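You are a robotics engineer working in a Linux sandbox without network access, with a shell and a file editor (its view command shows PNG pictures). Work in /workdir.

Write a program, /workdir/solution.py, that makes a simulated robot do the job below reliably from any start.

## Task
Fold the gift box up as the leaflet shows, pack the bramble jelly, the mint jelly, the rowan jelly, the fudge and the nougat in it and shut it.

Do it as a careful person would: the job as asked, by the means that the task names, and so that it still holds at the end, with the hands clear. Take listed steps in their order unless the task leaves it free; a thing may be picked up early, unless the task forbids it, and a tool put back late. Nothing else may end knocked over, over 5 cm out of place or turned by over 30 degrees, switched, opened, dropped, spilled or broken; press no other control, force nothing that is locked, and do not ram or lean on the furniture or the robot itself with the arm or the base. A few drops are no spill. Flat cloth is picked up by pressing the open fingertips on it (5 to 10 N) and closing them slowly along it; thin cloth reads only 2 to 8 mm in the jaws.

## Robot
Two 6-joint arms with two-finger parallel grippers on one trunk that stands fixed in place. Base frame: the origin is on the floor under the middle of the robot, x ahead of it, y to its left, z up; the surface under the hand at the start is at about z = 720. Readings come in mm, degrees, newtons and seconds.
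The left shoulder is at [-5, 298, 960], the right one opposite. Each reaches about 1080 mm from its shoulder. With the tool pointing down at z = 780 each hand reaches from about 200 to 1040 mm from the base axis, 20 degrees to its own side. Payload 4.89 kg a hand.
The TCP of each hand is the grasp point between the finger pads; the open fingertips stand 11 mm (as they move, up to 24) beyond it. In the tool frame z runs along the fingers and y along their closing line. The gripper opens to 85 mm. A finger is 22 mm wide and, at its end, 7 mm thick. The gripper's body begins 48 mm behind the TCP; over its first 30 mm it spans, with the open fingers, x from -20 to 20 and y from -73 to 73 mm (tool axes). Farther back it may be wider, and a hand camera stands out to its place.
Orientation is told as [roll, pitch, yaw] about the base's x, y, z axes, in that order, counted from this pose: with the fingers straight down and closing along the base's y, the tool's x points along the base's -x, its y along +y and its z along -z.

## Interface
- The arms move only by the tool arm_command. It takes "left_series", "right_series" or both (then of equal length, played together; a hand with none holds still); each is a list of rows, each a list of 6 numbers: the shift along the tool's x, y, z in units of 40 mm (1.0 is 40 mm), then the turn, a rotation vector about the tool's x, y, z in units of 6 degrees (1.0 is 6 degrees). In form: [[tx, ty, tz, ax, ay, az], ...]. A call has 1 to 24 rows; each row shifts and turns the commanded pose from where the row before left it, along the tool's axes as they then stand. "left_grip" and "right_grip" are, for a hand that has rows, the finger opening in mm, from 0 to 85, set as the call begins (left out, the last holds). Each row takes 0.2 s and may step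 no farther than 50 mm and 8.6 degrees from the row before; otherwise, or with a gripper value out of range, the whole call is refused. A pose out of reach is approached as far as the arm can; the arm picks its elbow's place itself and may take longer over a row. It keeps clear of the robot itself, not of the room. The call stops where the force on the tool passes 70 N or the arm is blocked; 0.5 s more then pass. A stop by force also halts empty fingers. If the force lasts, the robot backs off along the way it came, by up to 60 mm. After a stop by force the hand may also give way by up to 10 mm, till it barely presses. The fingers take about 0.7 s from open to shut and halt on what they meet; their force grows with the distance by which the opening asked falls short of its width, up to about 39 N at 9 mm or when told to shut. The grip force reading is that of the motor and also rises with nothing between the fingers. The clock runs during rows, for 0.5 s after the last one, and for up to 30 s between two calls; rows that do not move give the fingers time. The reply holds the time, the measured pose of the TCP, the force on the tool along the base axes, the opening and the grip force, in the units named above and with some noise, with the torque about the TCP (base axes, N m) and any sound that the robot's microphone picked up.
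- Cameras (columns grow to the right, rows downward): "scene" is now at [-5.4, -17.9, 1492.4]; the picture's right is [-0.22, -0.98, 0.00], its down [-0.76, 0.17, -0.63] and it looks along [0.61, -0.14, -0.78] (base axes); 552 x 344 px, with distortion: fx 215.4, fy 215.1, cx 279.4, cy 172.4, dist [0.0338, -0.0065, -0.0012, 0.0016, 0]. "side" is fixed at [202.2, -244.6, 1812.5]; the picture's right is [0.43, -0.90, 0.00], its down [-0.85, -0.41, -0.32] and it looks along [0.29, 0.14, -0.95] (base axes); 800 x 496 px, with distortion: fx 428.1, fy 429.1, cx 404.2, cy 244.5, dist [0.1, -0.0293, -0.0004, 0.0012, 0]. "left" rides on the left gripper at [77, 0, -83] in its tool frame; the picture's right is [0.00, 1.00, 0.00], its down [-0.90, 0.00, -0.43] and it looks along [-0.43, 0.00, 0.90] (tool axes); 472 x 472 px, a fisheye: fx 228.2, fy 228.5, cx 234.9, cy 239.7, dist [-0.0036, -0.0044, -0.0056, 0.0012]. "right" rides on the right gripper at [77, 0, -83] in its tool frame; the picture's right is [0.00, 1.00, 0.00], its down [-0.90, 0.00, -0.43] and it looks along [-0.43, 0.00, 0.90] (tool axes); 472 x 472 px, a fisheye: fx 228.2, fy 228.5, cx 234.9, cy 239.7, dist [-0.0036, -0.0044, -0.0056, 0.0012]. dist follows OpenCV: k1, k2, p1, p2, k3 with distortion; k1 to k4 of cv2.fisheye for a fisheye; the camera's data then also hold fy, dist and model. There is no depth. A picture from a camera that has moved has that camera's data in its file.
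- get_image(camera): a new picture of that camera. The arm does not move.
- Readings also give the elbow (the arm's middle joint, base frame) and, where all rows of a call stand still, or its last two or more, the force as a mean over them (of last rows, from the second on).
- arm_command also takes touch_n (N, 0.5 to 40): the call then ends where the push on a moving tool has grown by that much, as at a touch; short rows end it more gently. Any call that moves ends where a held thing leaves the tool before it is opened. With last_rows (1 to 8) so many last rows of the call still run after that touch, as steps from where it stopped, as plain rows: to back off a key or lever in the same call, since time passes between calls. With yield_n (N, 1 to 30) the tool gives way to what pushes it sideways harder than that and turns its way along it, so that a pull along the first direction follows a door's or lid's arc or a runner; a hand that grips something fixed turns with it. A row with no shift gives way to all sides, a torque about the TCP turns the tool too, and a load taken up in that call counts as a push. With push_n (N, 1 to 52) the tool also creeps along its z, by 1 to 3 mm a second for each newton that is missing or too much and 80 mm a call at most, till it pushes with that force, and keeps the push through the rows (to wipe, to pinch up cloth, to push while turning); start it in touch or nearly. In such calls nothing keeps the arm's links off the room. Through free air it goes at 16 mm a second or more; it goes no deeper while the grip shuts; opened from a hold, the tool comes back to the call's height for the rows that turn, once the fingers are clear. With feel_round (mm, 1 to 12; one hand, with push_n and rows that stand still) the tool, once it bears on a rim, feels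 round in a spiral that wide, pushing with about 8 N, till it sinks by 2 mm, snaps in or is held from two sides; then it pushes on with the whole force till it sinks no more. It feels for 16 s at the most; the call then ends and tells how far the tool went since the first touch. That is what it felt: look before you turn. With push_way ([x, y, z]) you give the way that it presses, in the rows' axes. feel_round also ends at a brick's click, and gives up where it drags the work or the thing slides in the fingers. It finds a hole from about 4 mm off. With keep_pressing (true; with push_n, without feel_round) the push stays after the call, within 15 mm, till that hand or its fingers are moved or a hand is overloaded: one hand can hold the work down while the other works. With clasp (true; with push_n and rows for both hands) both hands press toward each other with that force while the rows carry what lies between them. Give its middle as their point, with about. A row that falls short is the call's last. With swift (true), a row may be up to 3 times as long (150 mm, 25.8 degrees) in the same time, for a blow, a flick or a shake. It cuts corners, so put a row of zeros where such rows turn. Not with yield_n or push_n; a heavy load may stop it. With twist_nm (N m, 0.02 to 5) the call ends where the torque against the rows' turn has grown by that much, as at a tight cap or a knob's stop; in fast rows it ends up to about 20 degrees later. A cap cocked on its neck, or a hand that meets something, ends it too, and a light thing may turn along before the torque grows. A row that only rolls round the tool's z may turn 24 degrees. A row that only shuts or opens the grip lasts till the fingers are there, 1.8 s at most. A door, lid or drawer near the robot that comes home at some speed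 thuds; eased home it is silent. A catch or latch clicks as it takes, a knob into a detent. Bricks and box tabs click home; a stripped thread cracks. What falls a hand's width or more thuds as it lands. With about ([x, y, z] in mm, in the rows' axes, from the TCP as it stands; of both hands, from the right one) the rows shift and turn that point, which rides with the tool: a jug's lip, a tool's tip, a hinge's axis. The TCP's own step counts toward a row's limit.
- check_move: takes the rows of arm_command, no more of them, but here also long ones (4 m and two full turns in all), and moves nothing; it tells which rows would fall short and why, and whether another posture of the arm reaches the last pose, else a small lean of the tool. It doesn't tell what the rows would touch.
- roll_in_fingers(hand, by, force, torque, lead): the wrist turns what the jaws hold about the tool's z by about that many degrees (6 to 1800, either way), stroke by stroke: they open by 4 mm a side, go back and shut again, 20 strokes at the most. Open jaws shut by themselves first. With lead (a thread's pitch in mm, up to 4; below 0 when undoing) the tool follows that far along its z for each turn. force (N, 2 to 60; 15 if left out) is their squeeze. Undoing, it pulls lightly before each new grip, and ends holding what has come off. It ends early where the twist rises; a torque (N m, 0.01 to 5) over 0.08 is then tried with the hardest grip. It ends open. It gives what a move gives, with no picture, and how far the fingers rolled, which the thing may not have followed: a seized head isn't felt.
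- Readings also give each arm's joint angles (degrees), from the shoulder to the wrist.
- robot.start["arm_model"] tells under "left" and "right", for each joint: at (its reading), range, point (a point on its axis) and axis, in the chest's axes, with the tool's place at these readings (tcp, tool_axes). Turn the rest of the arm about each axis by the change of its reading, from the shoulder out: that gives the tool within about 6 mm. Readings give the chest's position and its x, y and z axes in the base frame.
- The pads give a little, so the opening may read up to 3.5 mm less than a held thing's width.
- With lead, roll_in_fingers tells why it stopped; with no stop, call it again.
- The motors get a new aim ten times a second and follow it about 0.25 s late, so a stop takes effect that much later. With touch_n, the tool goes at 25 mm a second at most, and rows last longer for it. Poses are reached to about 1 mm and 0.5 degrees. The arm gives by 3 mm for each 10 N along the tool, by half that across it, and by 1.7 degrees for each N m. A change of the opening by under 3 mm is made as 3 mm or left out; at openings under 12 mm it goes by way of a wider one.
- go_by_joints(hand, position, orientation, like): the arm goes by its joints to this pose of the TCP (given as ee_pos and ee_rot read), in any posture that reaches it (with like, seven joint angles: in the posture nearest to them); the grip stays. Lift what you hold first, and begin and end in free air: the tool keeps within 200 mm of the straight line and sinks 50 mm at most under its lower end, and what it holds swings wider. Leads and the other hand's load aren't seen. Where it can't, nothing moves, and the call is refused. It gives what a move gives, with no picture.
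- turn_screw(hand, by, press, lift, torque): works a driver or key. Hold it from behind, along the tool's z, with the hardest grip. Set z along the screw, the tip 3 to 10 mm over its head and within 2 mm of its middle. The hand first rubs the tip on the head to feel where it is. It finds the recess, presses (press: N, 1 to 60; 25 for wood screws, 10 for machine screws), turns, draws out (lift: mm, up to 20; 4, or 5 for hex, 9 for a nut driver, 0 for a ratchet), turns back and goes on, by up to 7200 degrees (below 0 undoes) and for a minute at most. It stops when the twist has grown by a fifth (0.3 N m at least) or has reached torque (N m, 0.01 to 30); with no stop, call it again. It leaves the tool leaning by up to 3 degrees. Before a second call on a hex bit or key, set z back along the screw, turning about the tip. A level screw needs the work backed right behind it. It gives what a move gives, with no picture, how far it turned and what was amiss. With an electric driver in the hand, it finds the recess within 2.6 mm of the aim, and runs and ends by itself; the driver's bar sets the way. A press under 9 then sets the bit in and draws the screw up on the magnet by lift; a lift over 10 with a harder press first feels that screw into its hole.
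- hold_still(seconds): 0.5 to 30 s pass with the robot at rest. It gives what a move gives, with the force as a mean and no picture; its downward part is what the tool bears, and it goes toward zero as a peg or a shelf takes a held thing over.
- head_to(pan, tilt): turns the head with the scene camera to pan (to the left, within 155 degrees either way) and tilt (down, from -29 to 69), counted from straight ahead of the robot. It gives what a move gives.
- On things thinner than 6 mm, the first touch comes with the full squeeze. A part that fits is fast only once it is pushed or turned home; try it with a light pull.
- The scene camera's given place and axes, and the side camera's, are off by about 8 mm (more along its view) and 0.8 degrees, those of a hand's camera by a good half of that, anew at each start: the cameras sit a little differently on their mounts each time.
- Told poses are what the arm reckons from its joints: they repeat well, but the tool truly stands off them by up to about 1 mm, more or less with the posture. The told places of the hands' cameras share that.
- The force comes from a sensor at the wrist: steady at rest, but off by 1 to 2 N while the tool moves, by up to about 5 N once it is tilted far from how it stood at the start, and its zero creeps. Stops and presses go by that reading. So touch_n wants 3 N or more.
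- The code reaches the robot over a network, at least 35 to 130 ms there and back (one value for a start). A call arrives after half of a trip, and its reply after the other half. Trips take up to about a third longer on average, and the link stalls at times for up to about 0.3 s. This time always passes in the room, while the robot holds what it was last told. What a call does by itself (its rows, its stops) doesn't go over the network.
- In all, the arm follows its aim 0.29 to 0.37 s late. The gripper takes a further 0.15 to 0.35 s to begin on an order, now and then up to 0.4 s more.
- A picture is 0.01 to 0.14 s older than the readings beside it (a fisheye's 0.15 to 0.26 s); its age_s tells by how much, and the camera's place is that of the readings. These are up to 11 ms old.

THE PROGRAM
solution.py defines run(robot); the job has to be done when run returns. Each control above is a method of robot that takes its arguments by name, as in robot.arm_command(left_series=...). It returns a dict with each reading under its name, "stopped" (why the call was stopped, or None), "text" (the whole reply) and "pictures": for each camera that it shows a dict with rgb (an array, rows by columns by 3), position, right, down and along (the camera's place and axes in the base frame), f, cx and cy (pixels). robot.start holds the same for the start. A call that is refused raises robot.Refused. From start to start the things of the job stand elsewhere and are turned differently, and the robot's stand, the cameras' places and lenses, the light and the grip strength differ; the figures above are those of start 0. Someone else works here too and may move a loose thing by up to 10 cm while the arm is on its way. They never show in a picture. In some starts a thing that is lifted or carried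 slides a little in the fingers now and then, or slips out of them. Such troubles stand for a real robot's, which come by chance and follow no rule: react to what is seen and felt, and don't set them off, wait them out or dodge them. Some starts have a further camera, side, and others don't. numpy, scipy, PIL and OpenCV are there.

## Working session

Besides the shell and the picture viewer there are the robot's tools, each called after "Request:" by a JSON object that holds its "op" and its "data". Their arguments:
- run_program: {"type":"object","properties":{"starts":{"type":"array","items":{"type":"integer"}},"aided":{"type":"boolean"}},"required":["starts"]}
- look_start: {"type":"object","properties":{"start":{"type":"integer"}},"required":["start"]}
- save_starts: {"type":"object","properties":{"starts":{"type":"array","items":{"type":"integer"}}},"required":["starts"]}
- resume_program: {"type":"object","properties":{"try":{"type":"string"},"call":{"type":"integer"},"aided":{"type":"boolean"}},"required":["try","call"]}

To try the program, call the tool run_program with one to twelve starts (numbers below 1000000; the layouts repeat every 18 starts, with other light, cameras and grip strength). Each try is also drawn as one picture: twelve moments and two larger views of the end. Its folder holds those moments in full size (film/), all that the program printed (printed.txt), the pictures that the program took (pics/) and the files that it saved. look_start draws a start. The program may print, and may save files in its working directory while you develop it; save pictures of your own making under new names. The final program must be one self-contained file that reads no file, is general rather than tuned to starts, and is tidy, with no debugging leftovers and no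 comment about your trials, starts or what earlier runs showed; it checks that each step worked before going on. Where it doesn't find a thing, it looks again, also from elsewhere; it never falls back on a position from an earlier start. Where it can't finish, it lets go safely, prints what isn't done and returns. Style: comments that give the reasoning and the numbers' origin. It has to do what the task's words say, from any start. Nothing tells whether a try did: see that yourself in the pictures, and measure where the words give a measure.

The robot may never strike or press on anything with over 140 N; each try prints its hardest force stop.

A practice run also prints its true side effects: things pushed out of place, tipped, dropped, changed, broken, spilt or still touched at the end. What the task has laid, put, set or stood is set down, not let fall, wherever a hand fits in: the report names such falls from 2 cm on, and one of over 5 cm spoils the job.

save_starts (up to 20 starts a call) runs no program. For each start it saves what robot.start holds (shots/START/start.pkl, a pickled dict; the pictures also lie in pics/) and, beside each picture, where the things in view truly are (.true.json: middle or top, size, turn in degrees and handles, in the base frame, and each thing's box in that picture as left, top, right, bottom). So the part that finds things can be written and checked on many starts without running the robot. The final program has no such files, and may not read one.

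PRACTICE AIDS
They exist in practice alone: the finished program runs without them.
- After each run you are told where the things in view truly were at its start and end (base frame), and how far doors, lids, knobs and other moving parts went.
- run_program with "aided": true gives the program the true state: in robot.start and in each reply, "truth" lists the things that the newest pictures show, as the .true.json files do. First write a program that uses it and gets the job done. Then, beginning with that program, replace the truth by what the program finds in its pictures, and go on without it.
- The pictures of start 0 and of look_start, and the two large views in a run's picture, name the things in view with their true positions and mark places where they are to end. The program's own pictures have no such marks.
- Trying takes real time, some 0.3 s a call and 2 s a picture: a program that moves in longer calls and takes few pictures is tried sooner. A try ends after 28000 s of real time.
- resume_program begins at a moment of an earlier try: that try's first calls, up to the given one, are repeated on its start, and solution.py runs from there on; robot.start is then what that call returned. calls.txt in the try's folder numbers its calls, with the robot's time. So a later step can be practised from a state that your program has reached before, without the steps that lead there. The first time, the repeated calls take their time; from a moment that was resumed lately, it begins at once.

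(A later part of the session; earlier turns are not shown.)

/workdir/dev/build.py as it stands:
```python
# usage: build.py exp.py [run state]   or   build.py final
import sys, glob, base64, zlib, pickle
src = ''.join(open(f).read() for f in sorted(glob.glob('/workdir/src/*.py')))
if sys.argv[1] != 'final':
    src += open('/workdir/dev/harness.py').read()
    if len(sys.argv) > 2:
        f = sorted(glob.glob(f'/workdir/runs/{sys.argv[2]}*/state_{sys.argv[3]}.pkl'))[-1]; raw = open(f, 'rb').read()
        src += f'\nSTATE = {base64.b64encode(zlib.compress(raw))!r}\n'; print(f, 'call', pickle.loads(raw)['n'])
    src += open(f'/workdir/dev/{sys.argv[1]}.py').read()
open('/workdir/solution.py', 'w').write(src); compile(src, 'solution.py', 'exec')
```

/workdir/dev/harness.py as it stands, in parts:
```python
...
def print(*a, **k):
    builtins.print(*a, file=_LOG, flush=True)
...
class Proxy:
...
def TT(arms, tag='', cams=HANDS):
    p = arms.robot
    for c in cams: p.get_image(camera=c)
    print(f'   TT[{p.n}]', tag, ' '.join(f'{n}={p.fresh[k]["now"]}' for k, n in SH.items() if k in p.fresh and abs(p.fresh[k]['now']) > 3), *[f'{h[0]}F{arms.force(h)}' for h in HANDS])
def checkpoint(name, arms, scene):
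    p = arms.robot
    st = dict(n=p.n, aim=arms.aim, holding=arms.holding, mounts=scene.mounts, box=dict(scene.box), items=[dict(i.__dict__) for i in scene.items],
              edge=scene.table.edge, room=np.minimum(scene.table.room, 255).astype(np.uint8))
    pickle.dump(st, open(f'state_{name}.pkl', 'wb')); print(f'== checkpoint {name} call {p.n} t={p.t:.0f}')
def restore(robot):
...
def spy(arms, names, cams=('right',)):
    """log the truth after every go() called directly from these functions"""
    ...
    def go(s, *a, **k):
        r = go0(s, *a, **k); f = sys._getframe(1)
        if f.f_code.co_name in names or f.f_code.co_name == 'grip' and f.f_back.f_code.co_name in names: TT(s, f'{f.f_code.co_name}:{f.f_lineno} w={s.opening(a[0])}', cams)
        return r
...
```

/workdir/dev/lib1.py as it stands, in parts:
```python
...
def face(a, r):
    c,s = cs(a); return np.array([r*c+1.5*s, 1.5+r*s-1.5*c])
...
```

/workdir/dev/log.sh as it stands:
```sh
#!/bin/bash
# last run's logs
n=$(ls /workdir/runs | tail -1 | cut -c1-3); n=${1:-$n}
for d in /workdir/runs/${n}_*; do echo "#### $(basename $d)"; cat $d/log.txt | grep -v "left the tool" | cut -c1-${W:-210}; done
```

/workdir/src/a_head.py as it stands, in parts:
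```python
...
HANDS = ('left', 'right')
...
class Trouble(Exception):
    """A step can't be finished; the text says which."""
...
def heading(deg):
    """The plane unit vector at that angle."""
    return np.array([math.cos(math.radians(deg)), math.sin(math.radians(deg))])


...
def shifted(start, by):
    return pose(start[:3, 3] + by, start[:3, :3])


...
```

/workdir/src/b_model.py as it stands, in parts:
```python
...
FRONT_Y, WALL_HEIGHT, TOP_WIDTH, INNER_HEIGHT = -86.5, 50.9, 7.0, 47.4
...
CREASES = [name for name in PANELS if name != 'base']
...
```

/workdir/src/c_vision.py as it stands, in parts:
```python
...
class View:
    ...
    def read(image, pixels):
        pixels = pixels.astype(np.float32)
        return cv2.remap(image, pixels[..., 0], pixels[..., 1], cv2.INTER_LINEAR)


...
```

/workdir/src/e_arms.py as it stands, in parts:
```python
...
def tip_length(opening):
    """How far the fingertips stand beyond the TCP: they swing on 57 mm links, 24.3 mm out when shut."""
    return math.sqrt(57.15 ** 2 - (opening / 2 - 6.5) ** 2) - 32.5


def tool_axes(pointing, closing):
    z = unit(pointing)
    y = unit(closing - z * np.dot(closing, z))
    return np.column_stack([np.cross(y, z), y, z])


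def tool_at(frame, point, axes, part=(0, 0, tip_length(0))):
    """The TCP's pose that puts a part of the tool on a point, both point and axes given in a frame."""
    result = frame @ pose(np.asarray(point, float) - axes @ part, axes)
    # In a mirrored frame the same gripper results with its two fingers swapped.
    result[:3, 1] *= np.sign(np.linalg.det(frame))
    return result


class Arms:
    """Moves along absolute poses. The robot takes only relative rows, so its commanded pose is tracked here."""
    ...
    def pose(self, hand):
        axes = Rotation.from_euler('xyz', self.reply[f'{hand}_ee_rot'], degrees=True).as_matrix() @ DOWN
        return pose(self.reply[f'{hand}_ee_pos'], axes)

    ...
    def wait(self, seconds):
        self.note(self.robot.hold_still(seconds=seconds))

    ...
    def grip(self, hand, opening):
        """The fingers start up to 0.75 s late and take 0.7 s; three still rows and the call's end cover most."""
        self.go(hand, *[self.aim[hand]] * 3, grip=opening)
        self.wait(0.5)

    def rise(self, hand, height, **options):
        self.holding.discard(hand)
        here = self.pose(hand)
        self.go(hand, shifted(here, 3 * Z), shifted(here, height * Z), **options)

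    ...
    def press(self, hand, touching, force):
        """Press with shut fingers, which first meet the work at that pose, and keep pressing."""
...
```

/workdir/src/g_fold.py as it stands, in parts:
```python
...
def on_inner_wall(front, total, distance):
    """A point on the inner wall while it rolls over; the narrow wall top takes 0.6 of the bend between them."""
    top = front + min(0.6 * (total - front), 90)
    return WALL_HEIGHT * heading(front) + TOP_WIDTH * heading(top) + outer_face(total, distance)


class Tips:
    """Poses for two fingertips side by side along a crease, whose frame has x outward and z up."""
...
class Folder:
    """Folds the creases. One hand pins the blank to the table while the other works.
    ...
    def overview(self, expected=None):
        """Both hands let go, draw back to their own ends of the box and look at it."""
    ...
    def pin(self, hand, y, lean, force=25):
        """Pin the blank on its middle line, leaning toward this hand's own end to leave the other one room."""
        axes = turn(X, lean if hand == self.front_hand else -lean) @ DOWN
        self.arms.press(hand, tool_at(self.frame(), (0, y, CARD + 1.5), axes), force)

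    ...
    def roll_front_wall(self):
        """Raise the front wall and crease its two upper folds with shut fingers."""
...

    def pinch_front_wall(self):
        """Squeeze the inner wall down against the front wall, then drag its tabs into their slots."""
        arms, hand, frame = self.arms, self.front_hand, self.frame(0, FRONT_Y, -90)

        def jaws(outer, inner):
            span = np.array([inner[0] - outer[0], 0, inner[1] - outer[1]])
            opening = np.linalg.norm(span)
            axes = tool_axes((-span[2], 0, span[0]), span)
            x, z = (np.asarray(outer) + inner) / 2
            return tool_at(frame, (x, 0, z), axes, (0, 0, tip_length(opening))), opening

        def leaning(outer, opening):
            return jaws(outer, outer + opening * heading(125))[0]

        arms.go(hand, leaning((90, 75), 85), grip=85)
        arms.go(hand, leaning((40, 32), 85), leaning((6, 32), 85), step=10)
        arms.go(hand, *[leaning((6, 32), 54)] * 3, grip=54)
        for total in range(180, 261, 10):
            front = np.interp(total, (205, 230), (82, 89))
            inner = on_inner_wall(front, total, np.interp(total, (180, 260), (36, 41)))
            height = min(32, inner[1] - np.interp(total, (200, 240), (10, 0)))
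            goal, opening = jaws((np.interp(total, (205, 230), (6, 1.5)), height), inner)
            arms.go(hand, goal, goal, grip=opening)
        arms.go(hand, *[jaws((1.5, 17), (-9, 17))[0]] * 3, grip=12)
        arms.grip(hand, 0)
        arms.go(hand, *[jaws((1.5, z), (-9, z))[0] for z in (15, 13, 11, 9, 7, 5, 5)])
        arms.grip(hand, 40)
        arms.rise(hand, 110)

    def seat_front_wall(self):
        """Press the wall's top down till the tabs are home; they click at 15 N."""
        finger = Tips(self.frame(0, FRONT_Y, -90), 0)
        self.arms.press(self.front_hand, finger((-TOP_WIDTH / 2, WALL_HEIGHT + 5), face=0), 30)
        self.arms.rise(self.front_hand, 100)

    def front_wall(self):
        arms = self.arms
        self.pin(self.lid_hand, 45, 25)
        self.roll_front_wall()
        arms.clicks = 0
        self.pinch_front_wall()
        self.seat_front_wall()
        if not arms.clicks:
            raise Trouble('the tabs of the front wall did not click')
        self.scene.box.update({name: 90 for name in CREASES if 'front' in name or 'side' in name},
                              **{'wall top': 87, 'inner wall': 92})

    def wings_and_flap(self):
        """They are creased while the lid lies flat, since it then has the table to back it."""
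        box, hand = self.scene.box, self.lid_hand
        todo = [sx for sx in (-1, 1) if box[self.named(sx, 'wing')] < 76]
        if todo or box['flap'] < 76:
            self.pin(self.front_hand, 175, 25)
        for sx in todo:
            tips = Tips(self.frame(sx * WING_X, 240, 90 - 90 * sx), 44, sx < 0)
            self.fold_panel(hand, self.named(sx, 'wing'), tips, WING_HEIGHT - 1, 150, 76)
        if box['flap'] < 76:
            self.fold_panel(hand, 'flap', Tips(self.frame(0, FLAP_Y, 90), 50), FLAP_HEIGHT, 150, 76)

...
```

View /workdir/pics/a.png

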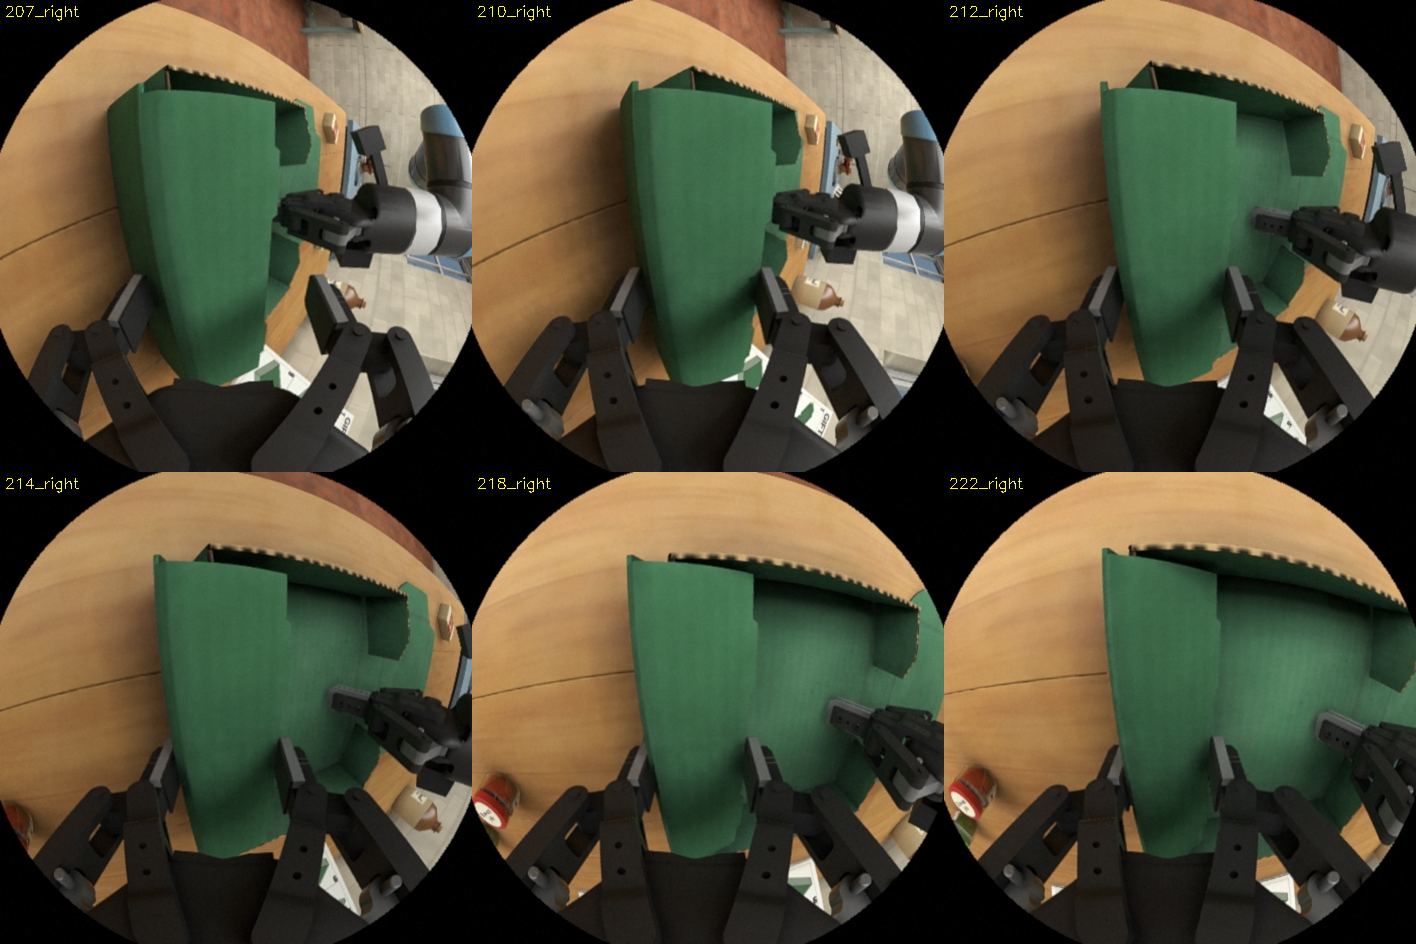

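```bash
cd /workdir; python3 - <<'E'
p='src/g_fold.py'; s=open(p).read()
a=s.index("    def pinch_front_wall(self):"); b=s.index("    def wings_and_flap(self):")
s=s[:a]+'''    def pinch_front_wall(self):
        """Squeeze the inner wall down against the front wall, so that its tabs stand over their slots."""
        arms, hand, frame = self.arms, self.front_hand, self.frame(-22, FRONT_Y, -90)

        def jaws(outer, inner):
            span = np.array([inner[0] - outer[0], 0, inner[1] - outer[1]])
            opening = np.linalg.norm(span)
            axes = tool_axes((-span[2], 0, span[0]), span)
            x, z = (np.asarray(outer) + inner) / 2
            return tool_at(frame, (x, 0, z), axes, (0, 0, tip_length(opening))), opening

        def leaning(outer):
            return jaws(outer, outer + 73 * heading(120))[0]

        # The outer finger stands the wall up again. The jaws then shut in short steps, since they
        # and the arm don't start together, and the inner finger has to land on the inner wall's face.
        arms.go(hand, leaning((85, 75)), grip=73)
        arms.go(hand, leaning((40, 32)), leaning((5, 32)), step=10)
        stages = [((5, 32), (5, 32) + opening * heading(angle)) for opening, angle in ((66, 123), (59, 128), (53, 135))]
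        for total in range(180, 261, 10):
            inner = on_inner_wall(np.interp(total, (205, 230), (84, 89)), total, np.interp(total, (180, 260), (36, 41)))
            height = min(32, inner[1] - np.interp(total, (200, 240), (10, 0)))
            stages.append(((np.interp(total, (205, 230), (5, 1.5)), height), inner))
        for outer, inner in stages + [((1.5, 17), (-7.5, 17))]:   # three layers of card
            goal, opening = jaws(outer, inner)
            arms.go(hand, goal, goal, grip=opening)

    def seat_front_wall(self):
        """The other hand presses the pinched wall's top down till the tabs are home; they click at 15 N."""
        arms, hand = self.arms, self.lid_hand
        finger = Tips(self.frame(72, FRONT_Y, 90), 0)
        arms.rise(hand, 125)
        arms.press(hand, finger((TOP_WIDTH, WALL_HEIGHT + 6), lean=30, face=0), 32)
        arms.grip(self.front_hand, 40)
        arms.rise(hand, 30)
        arms.go(hand, finger((130, 150), lean=30, face=0))
        arms.rise(self.front_hand, 100)

    def front_wall(self):
        arms = self.arms
        self.pin(self.lid_hand, 45, 25)
        self.roll_front_wall()
        arms.clicks = 0
        self.pinch_front_wall()
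        self.seat_front_wall()
        if not arms.clicks:
            raise Trouble('the tabs of the front wall did not click')
        self.scene.box.update({name: 90 for name in CREASES if 'front' in name or 'side' in name},
                              **{'wall top': 87, 'inner wall': 92})

'''+s[b:]
s=s.replace("""        self.roll_front_wall()
        arms.clicks = 0""","""        self.roll_front_wall()
        arms.clicks = 0""")
open(p,'w').write(s)
E
cat > dev/x2.py <<'E'
def run(robot):
    arms, scene = restore(robot); f = Folder(arms, scene); spy(arms, ('pinch_front_wall', 'seat_front_wall', 'press'))
    try:
        for name, step in (('wall', f.front_wall), ('wings', f.wings_and_flap), ('back', f.back_wall)):
            if name != 'wall': f.overview(); checkpoint(name, arms, scene); Arms.go = GO
            step()
        TT(arms); checkpoint('end', arms, scene)
    except Trouble as e:
        print('TROUBLE', e); TT(arms)
GO = Arms.go
E
python3 dev/build.py x2 033 wall
```

```text
/workdir/runs/033_start13/state_wall.pkl call 139
```

Request:
{"op": "resume_program", "data": {"try": "033_start13", "call": 139, "aided": true}}

```text
start 13: the program ran to its end; ended at 401 s after 77 calls; force stops 0; side effects: none; picture: runs/037_start13/film.png
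truly, at the start (base frame, mm): gift box middle [712.0, -84.0, 721.0], turned -2.0 degrees; bramble jelly middle [566.0, -392.0, 741.0], turned 47.0 degrees; gift box inside top [712.0, -83.0, 723.0], turned -2.0 degrees; mint jelly middle [852.0, -454.0, 741.0], turned -39.0 degrees; rowan jelly middle [759.0, -348.0, 741.0], turned 115.0 degrees; fudge middle [606.0, 310.0, 732.0], turned -125.0 degrees; nougat middle [900.0, 342.0, 732.0], turned 74.0 degrees; gift box left lid wing middle [608.0, 142.0, 721.0], turned to 0.0 degrees (shut 90.0, open 0.0); gift box left back ear middle [594.0, 31.0, 721.0], turned to 0.0 degrees (shut 90.0, open 0.0); gift box lid middle [720.0, 135.0, 721.0], turned to 0.0 degrees (shut 90.0, open 0.0); gift box back wall middle [716.0, 28.0, 721.0], turned to -0.0 degrees (shut 90.0, open 0.0); gift box left side middle [590.0, -80.0, 721.0], turned to 0.0 degrees (shut 90.0, open 0.0); gift box left front ear middle [586.0, -193.0, 721.0], turned to -0.0 degrees (shut 90.0, open 0.0); gift box inner wall middle [706.0, -254.0, 721.0], turned to -0.0 degrees (shut 90.0, open 0.0); gift box lid flap middle [723.0, 237.0, 721.0], turned to 0.0 degrees (shut 90.0, open 0.0); gift box wall top middle [707.0, -226.0, 721.0], turned to -0.0 degrees (shut 90.0, open 0.0)
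truly, at the end (base frame, mm): gift box middle [708.0, -85.0, 722.0], turned 0.0 degrees; bramble jelly middle [566.0, -392.0, 741.0], turned 47.0 degrees; gift box inside top [708.0, -83.0, 723.0], turned 0.0 degrees; mint jelly middle [852.0, -454.0, 741.0], turned -39.0 degrees; rowan jelly middle [759.0, -348.0, 741.0], turned 115.0 degrees; fudge middle [606.0, 310.0, 732.0], turned -125.0 degrees; nougat middle [900.0, 342.0, 732.0], turned 74.0 degrees; gift box wall top middle [708.0, -169.0, 774.0], turned to 73.1 degrees (shut 90.0, open 0.0); gift box inner wall middle [708.0, -162.0, 750.0], turned to 99.0 degrees (shut 90.0, open 0.0); gift box front wall middle [708.0, -172.0, 747.0], turned to 89.1 degrees (shut 90.0, open 0.0); gift box left front ear middle [640.0, -168.0, 748.0], turned to 89.5 degrees (shut 90.0, open 0.0); gift box right front ear middle [776.0, -169.0, 748.0], turned to 89.5 degrees (shut 90.0, open 0.0); gift box right back ear middle [777.0, 2.0, 748.0], turned to 81.6 degrees (shut 90.0, open 0.0); gift box right side middle [805.0, -85.0, 747.0], turned to 88.3 degrees (shut 90.0, open 0.0); gift box left side middle [611.0, -85.0, 747.0], turned to 88.3 degrees (shut 90.0, open 0.0); gift box back wall middle [709.0, 27.0, 722.0], turned to -0.0 degrees (shut 90.0, open 0.0)
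truly, parts that move: gift box left lid wing turns from 90 (shut) to 0 (open) degrees: 0 at the start, 0 to 0 on the way, 0 at the end; gift box left back ear turns from 90 (shut) to 0 (open) degrees: 0 at the start, 0 to 82.5 on the way, 82.4 at the end; gift box lid turns from 90 (shut) to 0 (open) degrees: 0 at the start, 0 to 0 on the way, -0 at the end; gift box back wall turns from 90 (shut) to 0 (open) degrees: -0 at the start, -0 to -0 on the way, -0 at the end; gift box left side turns from 90 (shut) to 0 (open) degrees: 0 at the start, 0 to 89.4 on the way, 88.3 at the end; gift box left front ear turns from 90 (shut) to 0 (open) degrees: -0 at the start, -0 to 114 on the way, 89.5 at the end; gift box inner wall turns from 90 (shut) to 0 (open) degrees: -0 at the start, -0 to 99.4 on the way, 99 at the end; gift box lid flap turns from 90 (shut) to 0 (open) degrees: 0 at the start, 0 to 0 on the way, 0 at the end
```

```bash
cd /workdir; dev/log.sh | sed 's/LBE=[0-9./]* RBE=[0-9./]*//'
```

```text
#### 037_start13
   TT[141] press:601 w=0.0 LS=79.1 RS=78.1 LFE=80.8 RFE=81.8  lF[-0.4  1.4  1.1] rF[-0.5  0.1 -0.4]
   TT[144] press:604 w=0.0 LS=79.1 RS=78.1 LFE=80.8 RFE=81.8  lF[-7.7  3.1 22.3] rF[-0.2  0.3 -0.1]
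   TT[146] press:610 w=0.0 LS=79.1 RS=78.1 LFE=80.8 RFE=81.8  lF[-2.5  2.2 23.9] rF[-0.5  0.3 -0.3]
[158] t=322 front_wall:957>roll_front_wall:896 0.49 box 708.7 -81.9 719.6 -0.3 (err 0.7 0.1 -0.3) LS=79 RS=77/77 LFE=89/89 RFE=89/89  FW=89/89 WT=8/7 IW=7/6
   TT[167] pinch_front_wall:932 w=73.6 LS=81.0 RS=80.1 LFE=80.9  FW=51.8 WT=44.4 IW=29.9 lF[-0.9  4.8 27. ] rF[ 0.1 -0.6  0. ]
   TT[169] pinch_front_wall:933 w=74.0 RS=78.5 LFE=86.9 RFE=86.8  FW=79.2 WT=44.3 IW=29.8 lF[-0.7  4.1 27. ] rF[-0.6 -4.2  0.8]
   TT[171] pinch_front_wall:941 w=66.2 RS=78.4 LFE=87.3 RFE=87.3  FW=81.0 WT=43.3 IW=29.6 lF[-0.6  4.3 27. ] rF[-1.6 -2.3 -0.3]
   TT[173] pinch_front_wall:941 w=59.9 RS=78.4 LFE=87.1 RFE=87.0  FW=80.0 WT=43.3 IW=29.6 lF[-0.8  4.3 27.3] rF[ 1.3 -2.5 -1.2]
   TT[175] pinch_front_wall:941 w=53.3 RS=78.7 LFE=90.1 RFE=90.5  FW=84.0 WT=42.2 IW=35.3 lF[-0.7  4.1 27.2] rF[ 0.9 -1.2  2.1]
   TT[177] pinch_front_wall:941 w=50.3 RS=79.7 LFE=93.9 RFE=94.4  FW=87.1 WT=38.2 IW=50.4 lF[ 0.   3.3 26.8] rF[-2.7 -0.2  4.9]
   TT[179] pinch_front_wall:941 w=47.4 RS=82.5 LFE=95.4 RFE=95.9  FW=87.7 WT=47.2 IW=50.8 lF[ 0.   3.5 26.7] rF[-0.4  0.7  6.4]
   TT[181] pinch_front_wall:941 w=43.7 RS=85.3 LFE=90.1 RFE=91.0  FW=86.7 WT=60.4 IW=51.6 lF[-0.1  3.4 27. ] rF[ 0.4 -1.2  2.7]
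   TT[183] pinch_front_wall:941 w=40.7 LS=86.3 LFE=90.4 RFE=90.4  FW=87.4 WT=67.0 IW=54.0 lF[-0.4  3.9 27. ] rF[ 0.1 -0.4  3.2]
   TT[185] pinch_front_wall:941 w=38.1 LS=87.4 LFE=90.5 RFE=90.5  FW=87.9 WT=74.4 IW=53.9 lF[-0.3  4.  27.1] rF[-0.6 -0.3  3.1]
   TT[187] pinch_front_wall:941 w=35.1 LS=88.2 LFE=92.0 RFE=92.0  FW=89.7 WT=79.2 IW=57.4 lF[-0.2  3.8 26.8] rF[-0.3 -1.1  4.5]
   TT[189] pinch_front_wall:941 w=30.0 LS=88.9 LFE=92.1 RFE=92.1  FW=90.2 WT=86.4 IW=59.9 lF[-0.3  3.8 26.9] rF[-1.3 -2.1  5.1]
   TT[191] pinch_front_wall:941 w=24.8 LS=89.4 LFE=90.7 RFE=90.7  FW=89.3 WT=92.0 IW=64.2 lF[-0.5  4.  27.1] rF[ 1.5 -2.5  4.6]
   TT[193] pinch_front_wall:941 w=20.4 LS=89.1 LFE=89.5 RFE=89.5  FW=88.8 WT=89.1 IW=73.6 lF[ 0.1  3.8 26.5] rF[-1.5  1.5  9.8]
   TT[195] pinch_front_wall:941 w=18.5 RS=88.9 LFE=89.5 RFE=89.5  FW=88.7 WT=82.5 IW=83.6 lF[-0.6  2.6 27. ] rF[3.5 7.1 0.5]
   TT[198] press:601 w=0.0 LS=88.3 RS=88.3 LFE=89.5 RFE=89.5  FW=89.1 WT=73.6 IW=98.0 lF[-0.9  1.1  0.8] rF[-0.8 -0.2  3. ]
   TT[201] press:604 w=0.0 LS=88.3 RS=88.3 LFE=89.5 RFE=89.5  FW=89.2 WT=72.9 IW=99.3 lF[-5.9  3.8 22.4] rF[ 1.2 -1.4  2.5]
   TT[203] press:610 w=0.0 LS=88.3 RS=88.3 LFE=89.5 RFE=89.5  FW=89.2 WT=73.0 IW=99.3 lF[-5.1  4.6 28.6] rF[ 2.1 -1.1  0.3]
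   TT[205] press:610 w=0.0 LS=88.3 RS=88.3 LFE=89.5 RFE=89.6  FW=89.2 WT=73.0 IW=99.4 lF[ 0.   2.6 29.5] rF[ 1.9 -1.5  1.8]
   TT[207] press:610 w=0.0 LS=88.3 RS=88.3 LFE=89.5 RFE=89.5  FW=89.2 WT=72.9 IW=99.4 lF[-0.3  2.7 32.1] rF[ 2.2 -1.3  2.2]
   TT[209] grip:586 w=40.3 LS=88.3 RS=88.3 LFE=89.5 RFE=89.5  FW=89.2 WT=73.0 IW=99.3 lF[-0.2  2.6 31.8] rF[-0.3  0.1 -0.4]
   TT[213] seat_front_wall:951 w=0.0 LS=88.3 RS=88.3 LFE=89.5 RFE=89.5  FW=89.1 WT=73.1 IW=99.0 lF[-1.3  2.   0.8] rF[-0.1  0.2 -0.3]
TROUBLE the tabs of the front wall did not click
   TT[216]  LS=88.3 RS=88.3 LFE=89.5 RFE=89.5 RBE=81.6 FW=89.1 WT=73.1 IW=99.0 lF[-1.3  1.3  1.1] rF[ 0.   0.4 -0.5]
```

```bash
cd /workdir; python3 - <<'E'
p='src/g_fold.py'; s=open(p).read()
s=s.replace('''        for outer, inner in stages + [((1.5, 17), (-7.5, 17))]:   # three layers of card
            goal, opening = jaws(outer, inner)
            arms.go(hand, goal, goal, grip=opening)
''','''        for outer, inner in stages:
            goal, opening = jaws(outer, inner)
            arms.go(hand, goal, goal, grip=opening)
        # The tabs scrape over the base, which takes the full squeeze. It is then eased, to let them sink.
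        goal, three_layers = jaws((1.5, 11), (-7.5, 11))
        arms.go(hand, *[goal] * 8, grip=0)
        arms.grip(hand, three_layers)
''')
open(p,'w').write(s)
E
python3 dev/build.py x2 033 wall
```

```text
/workdir/runs/033_start13/state_wall.pkl call 139
```

Request:
{"op": "resume_program", "data": {"try": "033_start13", "call": 139, "aided": true}}

```text
start 13: the program ran to its end; ended at 404 s after 80 calls; force stops 0; side effects: none; picture: runs/038_start13/film.png
truly, at the start (base frame, mm): gift box middle [712.0, -84.0, 721.0], turned -2.0 degrees; bramble jelly middle [566.0, -392.0, 741.0], turned 47.0 degrees; gift box inside top [712.0, -83.0, 723.0], turned -2.0 degrees; mint jelly middle [852.0, -454.0, 741.0], turned -39.0 degrees; rowan jelly middle [759.0, -348.0, 741.0], turned 115.0 degrees; fudge middle [606.0, 310.0, 732.0], turned -125.0 degrees; nougat middle [900.0, 342.0, 732.0], turned 74.0 degrees; gift box left lid wing middle [608.0, 142.0, 721.0], turned to 0.0 degrees (shut 90.0, open 0.0); gift box left back ear middle [594.0, 31.0, 721.0], turned to 0.0 degrees (shut 90.0, open 0.0); gift box lid middle [720.0, 135.0, 721.0], turned to 0.0 degrees (shut 90.0, open 0.0); gift box back wall middle [716.0, 28.0, 721.0], turned to -0.0 degrees (shut 90.0, open 0.0); gift box left side middle [590.0, -80.0, 721.0], turned to 0.0 degrees (shut 90.0, open 0.0); gift box left front ear middle [586.0, -193.0, 721.0], turned to -0.0 degrees (shut 90.0, open 0.0); gift box inner wall middle [706.0, -254.0, 721.0], turned to -0.0 degrees (shut 90.0, open 0.0); gift box lid flap middle [723.0, 237.0, 721.0], turned to 0.0 degrees (shut 90.0, open 0.0); gift box wall top middle [707.0, -226.0, 721.0], turned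 to -0.0 degrees (shut 90.0, open 0.0)
truly, at the end (base frame, mm): gift box middle [709.0, -81.0, 722.0], turned 0.0 degrees; bramble jelly middle [566.0, -392.0, 741.0], turned 47.0 degrees; gift box inside top [709.0, -80.0, 723.0], turned 0.0 degrees; mint jelly middle [852.0, -454.0, 741.0], turned -39.0 degrees; rowan jelly middle [759.0, -348.0, 741.0], turned 115.0 degrees; fudge middle [606.0, 310.0, 732.0], turned -125.0 degrees; nougat middle [900.0, 342.0, 732.0], turned 74.0 degrees; gift box wall top middle [709.0, -165.0, 774.0], turned to 73.0 degrees (shut 90.0, open 0.0); gift box inner wall middle [709.0, -159.0, 750.0], turned to 99.2 degrees (shut 90.0, open 0.0); gift box front wall middle [709.0, -168.0, 747.0], turned to 89.2 degrees (shut 90.0, open 0.0); gift box left front ear middle [641.0, -165.0, 748.0], turned to 89.5 degrees (shut 90.0, open 0.0); gift box right front ear middle [777.0, -165.0, 748.0], turned to 89.5 degrees (shut 90.0, open 0.0); gift box right back ear middle [778.0, 6.0, 748.0], turned to 81.6 degrees (shut 90.0, open 0.0); gift box right side middle [806.0, -82.0, 747.0], turned to 88.3 degrees (shut 90.0, open 0.0); gift box left side middle [611.0, -81.0, 747.0], turned to 88.3 degrees (shut 90.0, open 0.0); gift box back wall middle [709.0, 31.0, 722.0], turned to -0.1 degrees (shut 90.0, open 0.0)
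truly, parts that move: gift box left lid wing turns from 90 (shut) to 0 (open) degrees: 0 at the start, 0 to 0 on the way, 0 at the end; gift box left back ear turns from 90 (shut) to 0 (open) degrees: 0 at the start, 0 to 82.5 on the way, 82.4 at the end; gift box lid turns from 90 (shut) to 0 (open) degrees: 0 at the start, 0 to 0 on the way, -0 at the end; gift box back wall turns from 90 (shut) to 0 (open) degrees: -0 at the start, -0.1 to -0 on the way, -0.1 at the end; gift box left side turns from 90 (shut) to 0 (open) degrees: 0 at the start, 0 to 90 on the way, 88.3 at the end; gift box left front ear turns from 90 (shut) to 0 (open) degrees: -0 at the start, -0 to 113.9 on the way, 89.5 at the end; gift box inner wall turns from 90 (shut) to 0 (open) degrees: -0 at the start, -0 to 99.8 on the way, 99.2 at the end; gift box lid flap turns from 90 (shut) to 0 (open) degrees: 0 at the start, 0 to 0 on the way, 0 at the end
```

```bash
cd /workdir; dev/log.sh | sed 's/LBE=[0-9./]* RBE=[0-9./]*//' | tail -n +16
```

```text
   TT[187] pinch_front_wall:941 w=35.1 LS=88.5 LFE=92.0 RFE=92.0  FW=89.7 WT=82.8 IW=53.2 lF[-0.4  3.5 27. ] rF[-0.5 -1.3  4.6]
   TT[189] pinch_front_wall:941 w=29.6 LS=89.4 LFE=92.1 RFE=92.1  FW=90.3 WT=91.2 IW=55.2 lF[-0.3  3.8 26.8] rF[-0.8 -2.8  6.1]
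   TT[191] pinch_front_wall:941 w=24.8 LS=90.0 LFE=90.3 RFE=90.4  FW=89.5 WT=96.4 IW=59.7 lF[-0.4  3.7 26.7] rF[-0.2 -2.1  5.4]
   TT[193] pinch_front_wall:941 w=21.5 LS=89.7 LFE=89.5 RFE=89.5  FW=88.8 WT=93.2 IW=67.7 lF[-0.3  3.9 26.5] rF[-1.3  1.6  8.9]
   TT[195] pinch_front_wall:944 w=20.0 LS=89.5 LFE=89.5 RFE=89.5  FW=88.7 WT=87.6 IW=75.9 lF[ 0.   3.  26.6] rF[ 0.8  8.6 12.9]
   TT[197] grip:586 w=18.5 RS=89.3 LFE=89.5 RFE=89.5  FW=88.7 WT=83.1 IW=82.7 lF[-0.4  3.3 26.7] rF[-2.7 -1.5  1.1]
   TT[201] press:601 w=0.0 LS=88.3 RS=88.3 LFE=89.5 RFE=89.5  FW=89.2 WT=73.4 IW=98.4 lF[-0.4  1.7  1.4] rF[-1.  -0.3  3.6]
   TT[204] press:604 w=0.0 LS=88.3 RS=88.3 LFE=89.5 RFE=89.5  FW=89.2 WT=72.8 IW=99.6 lF[-7.7  4.6 25.4] rF[ 1.2 -1.6  0.9]
   TT[206] press:610 w=0.0 LS=88.3 RS=88.3 LFE=89.5 RFE=89.5  FW=89.2 WT=72.8 IW=99.7 lF[-3.2  2.6 30.4] rF[ 2.2 -1.2  0.6]
   TT[208] press:610 w=0.0 LS=88.3 RS=88.3 LFE=89.5 RFE=89.5  FW=89.2 WT=72.8 IW=99.7 lF[-3.6  2.6 32.2] rF[ 2.2 -0.9  1.1]
   TT[210] press:610 w=0.0 LS=88.3 RS=88.3 LFE=89.5 RFE=89.5  FW=89.2 WT=72.7 IW=99.8 lF[-0.8  2.5 31.7] rF[ 1.9 -1.4  0. ]
   TT[212] grip:586 w=40.3 LS=88.3 RS=88.3 LFE=89.5 RFE=89.5  FW=89.2 WT=72.8 IW=99.7 lF[-0.9  2.6 31.6] rF[-0.2  0.3 -0.4]
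   TT[216] seat_front_wall:955 w=0.0 LS=88.3 RS=88.3 LFE=89.5 RFE=89.5  FW=89.2 WT=73.0 IW=99.2 lF[-0.8  1.8  1. ] rF[-0.1  0.  -0.8]
TROUBLE the tabs of the front wall did not click
   TT[219]  LS=88.3 RS=88.3 LFE=89.5 RFE=89.5 RBE=81.6 FW=89.2 WT=73.0 IW=99.2 lF[-0.8  1.6  1.1] rF[-0.1  0.1 -1.1]
```

```bash
cd /workdir; python3 - <<'E'
p='src/g_fold.py'; s=open(p).read()
s=s.replace('''        for total in range(180, 261, 10):
            inner = on_inner_wall(np.interp(total, (205, 230), (84, 89)), total, np.interp(total, (180, 260), (36, 41)))
''','''        for total in range(180, 261, 10):
            # The finger slides up the inner wall. Friction so keeps that wall high, and its tabs off the base.
            inner = on_inner_wall(np.interp(total, (205, 230), (84, 89)), total, np.interp(total, (180, 260), (40, 29)))
''')
s=s.replace('''        # The tabs scrape over the base, which takes the full squeeze. It is then eased, to let them sink.
        goal, three_layers = jaws((1.5, 11), (-7.5, 11))
''','''        # The full squeeze is eased again, to let the inner wall sink.
        goal, three_layers = jaws((1.5, 26), (-7.5, 26))
''')
open(p,'w').write(s)
E
python3 dev/build.py x2 033 wall
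```

```text
/workdir/runs/033_start13/state_wall.pkl call 139
```

Request:
{"op": "resume_program", "data": {"try": "033_start13", "call": 139, "aided": true}}

```text
start 13: the program ran to its end; ended at 407 s after 82 calls; force stops 0; side effects: none; picture: runs/039_start13/film.png
truly, at the start (base frame, mm): gift box middle [712.0, -84.0, 721.0], turned -2.0 degrees; bramble jelly middle [566.0, -392.0, 741.0], turned 47.0 degrees; gift box inside top [712.0, -83.0, 723.0], turned -2.0 degrees; mint jelly middle [852.0, -454.0, 741.0], turned -39.0 degrees; rowan jelly middle [759.0, -348.0, 741.0], turned 115.0 degrees; fudge middle [606.0, 310.0, 732.0], turned -125.0 degrees; nougat middle [900.0, 342.0, 732.0], turned 74.0 degrees; gift box left lid wing middle [608.0, 142.0, 721.0], turned to 0.0 degrees (shut 90.0, open 0.0); gift box left back ear middle [594.0, 31.0, 721.0], turned to 0.0 degrees (shut 90.0, open 0.0); gift box lid middle [720.0, 135.0, 721.0], turned to 0.0 degrees (shut 90.0, open 0.0); gift box back wall middle [716.0, 28.0, 721.0], turned to -0.0 degrees (shut 90.0, open 0.0); gift box left side middle [590.0, -80.0, 721.0], turned to 0.0 degrees (shut 90.0, open 0.0); gift box left front ear middle [586.0, -193.0, 721.0], turned to -0.0 degrees (shut 90.0, open 0.0); gift box inner wall middle [706.0, -254.0, 721.0], turned to -0.0 degrees (shut 90.0, open 0.0); gift box lid flap middle [723.0, 237.0, 721.0], turned to 0.0 degrees (shut 90.0, open 0.0); gift box wall top middle [707.0, -226.0, 721.0], turned to -0.0 degrees (shut 90.0, open 0.0)
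truly, at the end (base frame, mm): gift box middle [710.0, -89.0, 722.0], turned -1.0 degrees; bramble jelly middle [566.0, -392.0, 741.0], turned 47.0 degrees; gift box inside top [710.0, -88.0, 723.0], turned -1.0 degrees; mint jelly middle [852.0, -454.0, 741.0], turned -39.0 degrees; rowan jelly middle [759.0, -348.0, 741.0], turned 115.0 degrees; fudge middle [606.0, 310.0, 732.0], turned -125.0 degrees; nougat middle [900.0, 342.0, 732.0], turned 74.0 degrees; gift box inner wall middle [708.0, -183.0, 779.0], turned to 52.1 degrees (shut 90.0, open 0.0); gift box wall top middle [708.0, -207.0, 765.0], turned to 49.9 degrees (shut 90.0, open 0.0); gift box left front ear middle [637.0, -176.0, 751.0], turned to 80.9 degrees (shut 90.0, open 0.0); gift box front wall middle [708.0, -192.0, 742.0], turned to 51.9 degrees (shut 90.0, open 0.0); gift box right back ear middle [784.0, -3.0, 751.0], turned to 81.4 degrees (shut 90.0, open 0.0); gift box right front ear middle [781.0, -177.0, 752.0], turned to 81.9 degrees (shut 90.0, open 0.0); gift box right side middle [810.0, -90.0, 747.0], turned to 80.2 degrees (shut 90.0, open 0.0); gift box left side middle [609.0, -88.0, 747.0], turned to 81.0 degrees (shut 90.0, open 0.0); gift box back wall middle [711.0, 23.0, 722.0], turned to 0.0 degrees (shut 90.0, open 0.0)
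truly, parts that move: gift box left lid wing turns from 90 (shut) to 0 (open) degrees: 0 at the start, 0 to 0 on the way, 0 at the end; gift box left back ear turns from 90 (shut) to 0 (open) degrees: 0 at the start, 0 to 82.5 on the way, 82.4 at the end; gift box lid turns from 90 (shut) to 0 (open) degrees: 0 at the start, 0 to 0 on the way, -0 at the end; gift box back wall turns from 90 (shut) to 0 (open) degrees: -0 at the start, -0 to -0 on the way, 0 at the end; gift box left side turns from 90 (shut) to 0 (open) degrees: 0 at the start, 0 to 88.8 on the way, 81 at the end; gift box left front ear turns from 90 (shut) to 0 (open) degrees: -0 at the start, -0 to 114 on the way, 80.9 at the end; gift box inner wall turns from 90 (shut) to 0 (open) degrees: -0 at the start, -0 to 88.9 on the way, 52.1 at the end; gift box lid flap turns from 90 (shut) to 0 (open) degrees: 0 at the start, 0 to 0 on the way, 0 at the end
```

```bash
cd /workdir; dev/log.sh | sed 's/LBE=[0-9./]* RBE=[0-9./]*//' | tail -n +10
```

```text
   TT[177] pinch_front_wall:942 w=53.3 RS=78.6 LFE=89.8 RFE=90.1  FW=82.9 WT=44.1 IW=34.3 lF[-0.1  4.2 25.7] rF[ 1.5 -1.1  2.5]
   TT[179] pinch_front_wall:942 w=53.6 RS=80.5 LFE=99.8 RFE=100.2  FW=90.2 WT=41.2 IW=46.6 lF[ 0.5  3.5 25.1] rF[-2.2 -0.9  3.7]
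   TT[181] pinch_front_wall:942 w=48.8 RS=82.8 LFE=98.2 RFE=98.7  FW=88.5 WT=48.6 IW=48.0 lF[ 0.3  3.9 25.6] rF[0.2 1.4 6. ]
   TT[183] pinch_front_wall:942 w=44.0 RS=85.8 LFE=92.2 RFE=92.9  FW=86.6 WT=59.6 IW=51.5 lF[-0.1  4.2 25.7] rF[ 0.5 -0.5  2.4]
   TT[185] pinch_front_wall:942 w=40.3 LS=85.9 LFE=89.1 RFE=89.1  FW=86.3 WT=65.3 IW=54.7 lF[ 0.1  4.1 25.4] rF[ 0.8 -0.4  2.9]
   TT[187] pinch_front_wall:942 w=35.5 LS=87.1 LFE=89.9 RFE=89.9  FW=87.4 WT=71.6 IW=57.2 lF[ 0.2  4.2 25.5] rF[-0.4 -1.9  4.6]
   TT[189] pinch_front_wall:942 w=31.8 LS=87.8 LFE=89.4 RFE=89.4  FW=87.4 WT=76.7 IW=60.0 lF[ 0.2  4.1 25.5] rF[-0.6 -2.4  4.6]
   TT[191] pinch_front_wall:942 w=27.4 LS=88.4 LFE=91.0 RFE=91.0  FW=89.2 WT=81.3 IW=64.0 lF[ 0.1  4.3 25.6] rF[ 0.2 -2.1  5. ]
   TT[193] pinch_front_wall:942 w=21.1 LS=88.8 LFE=90.8 RFE=90.8  FW=89.3 WT=85.4 IW=70.9 lF[ 0.   4.1 25.5] rF[ 0.3 -0.9  3.4]
   TT[195] pinch_front_wall:942 w=18.1 RS=89.0 LFE=89.8 RFE=89.8  FW=88.9 WT=88.0 IW=75.1 lF[-0.1  4.2 25.6] rF[ 0.5 -0.7  3.9]
   TT[197] pinch_front_wall:945 w=16.3 RS=88.7 LFE=89.5 RFE=89.5  FW=88.7 WT=82.8 IW=83.1 lF[-0.3  3.4 25.8] rF[ 1.4  3.4 -0.7]
   TT[199] grip:586 w=16.3 RS=88.7 LFE=89.5 RFE=89.5  FW=88.7 WT=82.3 IW=83.8 lF[-0.3  3.3 25.7] rF[ 1.2  2.7 -0.9]
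   TT[203] press:601 w=0.0 LS=88.5 RS=88.5 LFE=89.5 RFE=89.5  FW=88.8 WT=80.0 IW=87.4 lF[-0.8  1.7  1.2] rF[-0.4  0.3  0.9]
   TT[206] press:604 w=0.0 LS=88.5 RS=88.5 LFE=89.5 RFE=89.5  FW=88.8 WT=79.1 IW=88.9 lF[-6.5  3.8 22. ] rF[ 0.5 -0.1 -0.7]
   TT[208] press:610 w=0.0 LS=88.5 RS=88.5 LFE=89.5 RFE=89.5  FW=88.8 WT=79.1 IW=88.9 lF[-5.7  4.7 28.9] rF[ 3.2 -0.9 -3.1]
   TT[210] press:610 w=0.0 LS=88.5 RS=88.5 LFE=89.5 RFE=89.5  FW=88.8 WT=79.1 IW=88.9 lF[-0.6  2.6 30.2] rF[ 2.6 -0.9 -2.2]
   TT[212] press:610 w=0.0 LS=88.5 RS=88.5 LFE=89.5 RFE=89.5  FW=88.8 WT=79.1 IW=88.9 lF[-0.9  2.8 31.8] rF[ 3.2 -0.9 -2.3]
   TT[214] grip:586 w=40.7 LS=88.5 RS=88.5 LFE=89.5 RFE=89.5  FW=88.8 WT=79.4 IW=88.5 lF[-0.6  3.  31.7] rF[ 0.   0.  -0.8]
   TT[218] seat_front_wall:956 w=0.0 LS=88.2 RS=88.2 LFE=89.3 RFE=89.3  FW=86.8 WT=70.1 IW=72.0 lF[-0.9  1.6  1.1] rF[-0.7  0.4  1.3]
TROUBLE the tabs of the front wall did not click
   TT[221]  LS=81.0 RS=80.2 LFE=80.9 RFE=81.9 RBE=81.4 FW=51.9 WT=49.9 IW=52.1 lF[-0.9  1.4  0.6] rF[-0.5  0.  -0.7]
```

```bash
cd /workdir; cat > dev/x3.py <<'E'
def run(robot):
    arms, scene = restore(robot); arms.aim = {h: arms.pose(h) for h in HANDS}; arms.robot.n = 195
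    arms.go('right', shifted(arms.aim['right'], 0*Z), grip=0); TT(arms, 'a', ('right',))
    arms.go('right', shifted(arms.aim['right'], 7*Z), step=2); TT(arms, 'up', ('right',))
    for k in range(10):
        arms.wait(2); TT(arms, f'{2*k+2} z={arms.pose("right")[2,3]-719.6-24.3:.1f} w={arms.opening("right")} g={arms.reply["right_gripper_force"]}', ('right',))
E
python3 dev/build.py x3 033 wall
```

```text
/workdir/runs/033_start13/state_wall.pkl call 139
```

Request:
{"op": "resume_program", "data": {"try": "038_start13", "call": 195, "aided": true}}

```text
start 13: the program ran to its end; ended at 408 s after 24 calls; force stops 0; side effects: gift box is still touched; gift box front is still touched; gift box inner is still touched; picture: runs/040_start13/film.png
truly, at the start (base frame, mm): gift box middle [712.0, -84.0, 721.0], turned -2.0 degrees; bramble jelly middle [566.0, -392.0, 741.0], turned 47.0 degrees; gift box inside top [712.0, -83.0, 723.0], turned -2.0 degrees; mint jelly middle [852.0, -454.0, 741.0], turned -39.0 degrees; rowan jelly middle [759.0, -348.0, 741.0], turned 115.0 degrees; fudge middle [606.0, 310.0, 732.0], turned -125.0 degrees; nougat middle [900.0, 342.0, 732.0], turned 74.0 degrees; gift box left lid wing middle [608.0, 142.0, 721.0], turned to 0.0 degrees (shut 90.0, open 0.0); gift box left back ear middle [594.0, 31.0, 721.0], turned to 0.0 degrees (shut 90.0, open 0.0); gift box lid middle [720.0, 135.0, 721.0], turned to 0.0 degrees (shut 90.0, open 0.0); gift box back wall middle [716.0, 28.0, 721.0], turned to -0.0 degrees (shut 90.0, open 0.0); gift box left side middle [590.0, -80.0, 721.0], turned to 0.0 degrees (shut 90.0, open 0.0); gift box left front ear middle [586.0, -193.0, 721.0], turned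 to -0.0 degrees (shut 90.0, open 0.0); gift box inner wall middle [706.0, -254.0, 721.0], turned to -0.0 degrees (shut 90.0, open 0.0); gift box lid flap middle [723.0, 237.0, 721.0], turned to 0.0 degrees (shut 90.0, open 0.0); gift box wall top middle [707.0, -226.0, 721.0], turned to -0.0 degrees (shut 90.0, open 0.0)
truly, at the end (base frame, mm): gift box middle [708.0, -84.0, 721.0], turned 0.0 degrees; bramble jelly middle [566.0, -392.0, 741.0], turned 47.0 degrees; gift box inside top [708.0, -82.0, 723.0], turned 0.0 degrees; mint jelly middle [852.0, -454.0, 741.0], turned -39.0 degrees; rowan jelly middle [759.0, -348.0, 741.0], turned 115.0 degrees; fudge middle [606.0, 310.0, 732.0], turned -125.0 degrees; nougat middle [900.0, 342.0, 732.0], turned 74.0 degrees; gift box inner wall middle [708.0, -164.0, 750.0], turned to 108.8 degrees (shut 90.0, open 0.0); gift box wall top middle [708.0, -167.0, 774.0], turned to 71.4 degrees (shut 90.0, open 0.0); gift box front wall middle [708.0, -170.0, 747.0], turned to 90.0 degrees (shut 90.0, open 0.0); gift box left front ear middle [640.0, -167.0, 748.0], turned to 89.6 degrees (shut 90.0, open 0.0); gift box back wall middle [708.0, 28.0, 721.0], turned to 0.0 degrees (shut 90.0, open 0.0); gift box right back ear middle [777.0, 3.0, 748.0], turned to 81.6 degrees (shut 90.0, open 0.0); gift box left back ear middle [639.0, 3.0, 748.0], turned to 82.4 degrees (shut 90.0, open 0.0); gift box right front ear middle [776.0, -168.0, 748.0], turned to 89.6 degrees (shut 90.0, open 0.0); gift box right side middle [805.0, -84.0, 747.0], turned to 88.4 degrees (shut 90.0, open 0.0)
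truly, parts that move: gift box left lid wing turns from 90 (shut) to 0 (open) degrees: 0 at the start, 0 to 0 on the way, 0 at the end; gift box left back ear turns from 90 (shut) to 0 (open) degrees: 0 at the start, 0 to 82.5 on the way, 82.4 at the end; gift box lid turns from 90 (shut) to 0 (open) degrees: 0 at the start, 0 to 0 on the way, -0 at the end; gift box back wall turns from 90 (shut) to 0 (open) degrees: -0 at the start, -0 to -0 on the way, 0 at the end; gift box left side turns from 90 (shut) to 0 (open) degrees: 0 at the start, 0 to 90 on the way, 89.5 at the end; gift box left front ear turns from 90 (shut) to 0 (open) degrees: -0 at the start, -0 to 113.9 on the way, 89.6 at the end; gift box inner wall turns from 90 (shut) to 0 (open) degrees: -0 at the start, -0 to 109.1 on the way, 108.8 at the end; gift box lid flap turns from 90 (shut) to 0 (open) degrees: 0 at the start, 0 to 0 on the way, 0 at the end
```

```bash
cd /workdir; dev/log.sh | sed 's/LBE=[0-9./]* RBE=[0-9./]*//'
```

```text
#### 040_start13
   TT[197] a LS=89.5 LFE=89.5 RFE=89.5  FW=88.7 WT=87.0 IW=76.9 lF[-0.1  2.9 26.4] rF[ 0.3  8.4 14. ]
   TT[199] up LS=89.5 LFE=89.5 RFE=89.5  FW=88.7 WT=84.0 IW=81.3 lF[-0.9  2.4 27.2] rF[ 1.8  7.5 -0.3]
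   TT[201] 2 z=17.3 w=15.5 g=26.2 RS=89.1 LFE=89.5 RFE=89.5  FW=89.0 WT=75.2 IW=95.4 lF[-0.7  2.  27.1] rF[0.9 3.  0.1]
   TT[203] 4 z=17.4 w=14.8 g=24.1 RS=89.1 LFE=89.6 RFE=89.6  FW=89.2 WT=73.4 IW=98.5 lF[-0.7  1.7 27. ] rF[ 0.4  2.2 -0.3]
   TT[205] 6 z=17.5 w=14.1 g=22.3 RS=89.0 LFE=89.6 RFE=89.6  FW=89.3 WT=72.4 IW=100.3 lF[-0.7  1.8 27.1] rF[0.8 0.9 0. ]
   TT[207] 8 z=17.5 w=13.3 g=19.7 RS=88.9 LFE=89.6 RFE=89.6  FW=89.5 WT=70.7 IW=103.6 lF[-0.7  1.8 27. ] rF[ 1.3 -1.9 -0.1]
   TT[209] 10 z=17.2 w=9.2 g=27.9 RS=88.4 LFE=89.6 RFE=89.6  FW=90.0 WT=71.0 IW=109.1 lF[-1.1  2.2 27.1] rF[ 0.9 -4.6 -0.7]
   TT[211] 12 z=17.2 w=9.2 g=27.7 RS=88.4 LFE=89.6 RFE=89.6  FW=90.0 WT=71.2 IW=108.9 lF[-0.9  2.3 27.4] rF[ 1.1 -4.3 -0.6]
   TT[213] 14 z=17.2 w=9.2 g=27.7 RS=88.4 LFE=89.6 RFE=89.6  FW=90.0 WT=71.3 IW=108.9 lF[-0.7  2.4 27.1] rF[ 0.2 -4.5 -0.4]
   TT[215] 16 z=17.3 w=9.2 g=27.8 RS=88.4 LFE=89.6 RFE=89.6  FW=90.0 WT=71.3 IW=108.8 lF[-0.9  2.6 27.3] rF[ 0.6 -4.1 -0.6]
   TT[217] 18 z=17.3 w=9.2 g=27.4 RS=88.4 LFE=89.6 RFE=89.6  FW=90.0 WT=71.3 IW=108.8 lF[-0.8  2.8 27.3] rF[ 0.6 -4.6 -0.2]
   TT[219] 20 z=17.3 w=9.2 g=27.6 RS=88.4 LFE=89.6 RFE=89.6  FW=90.0 WT=71.4 IW=108.8 lF[-0.9  2.8 27.2] rF[ 0.5 -4.  -0.4]
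```

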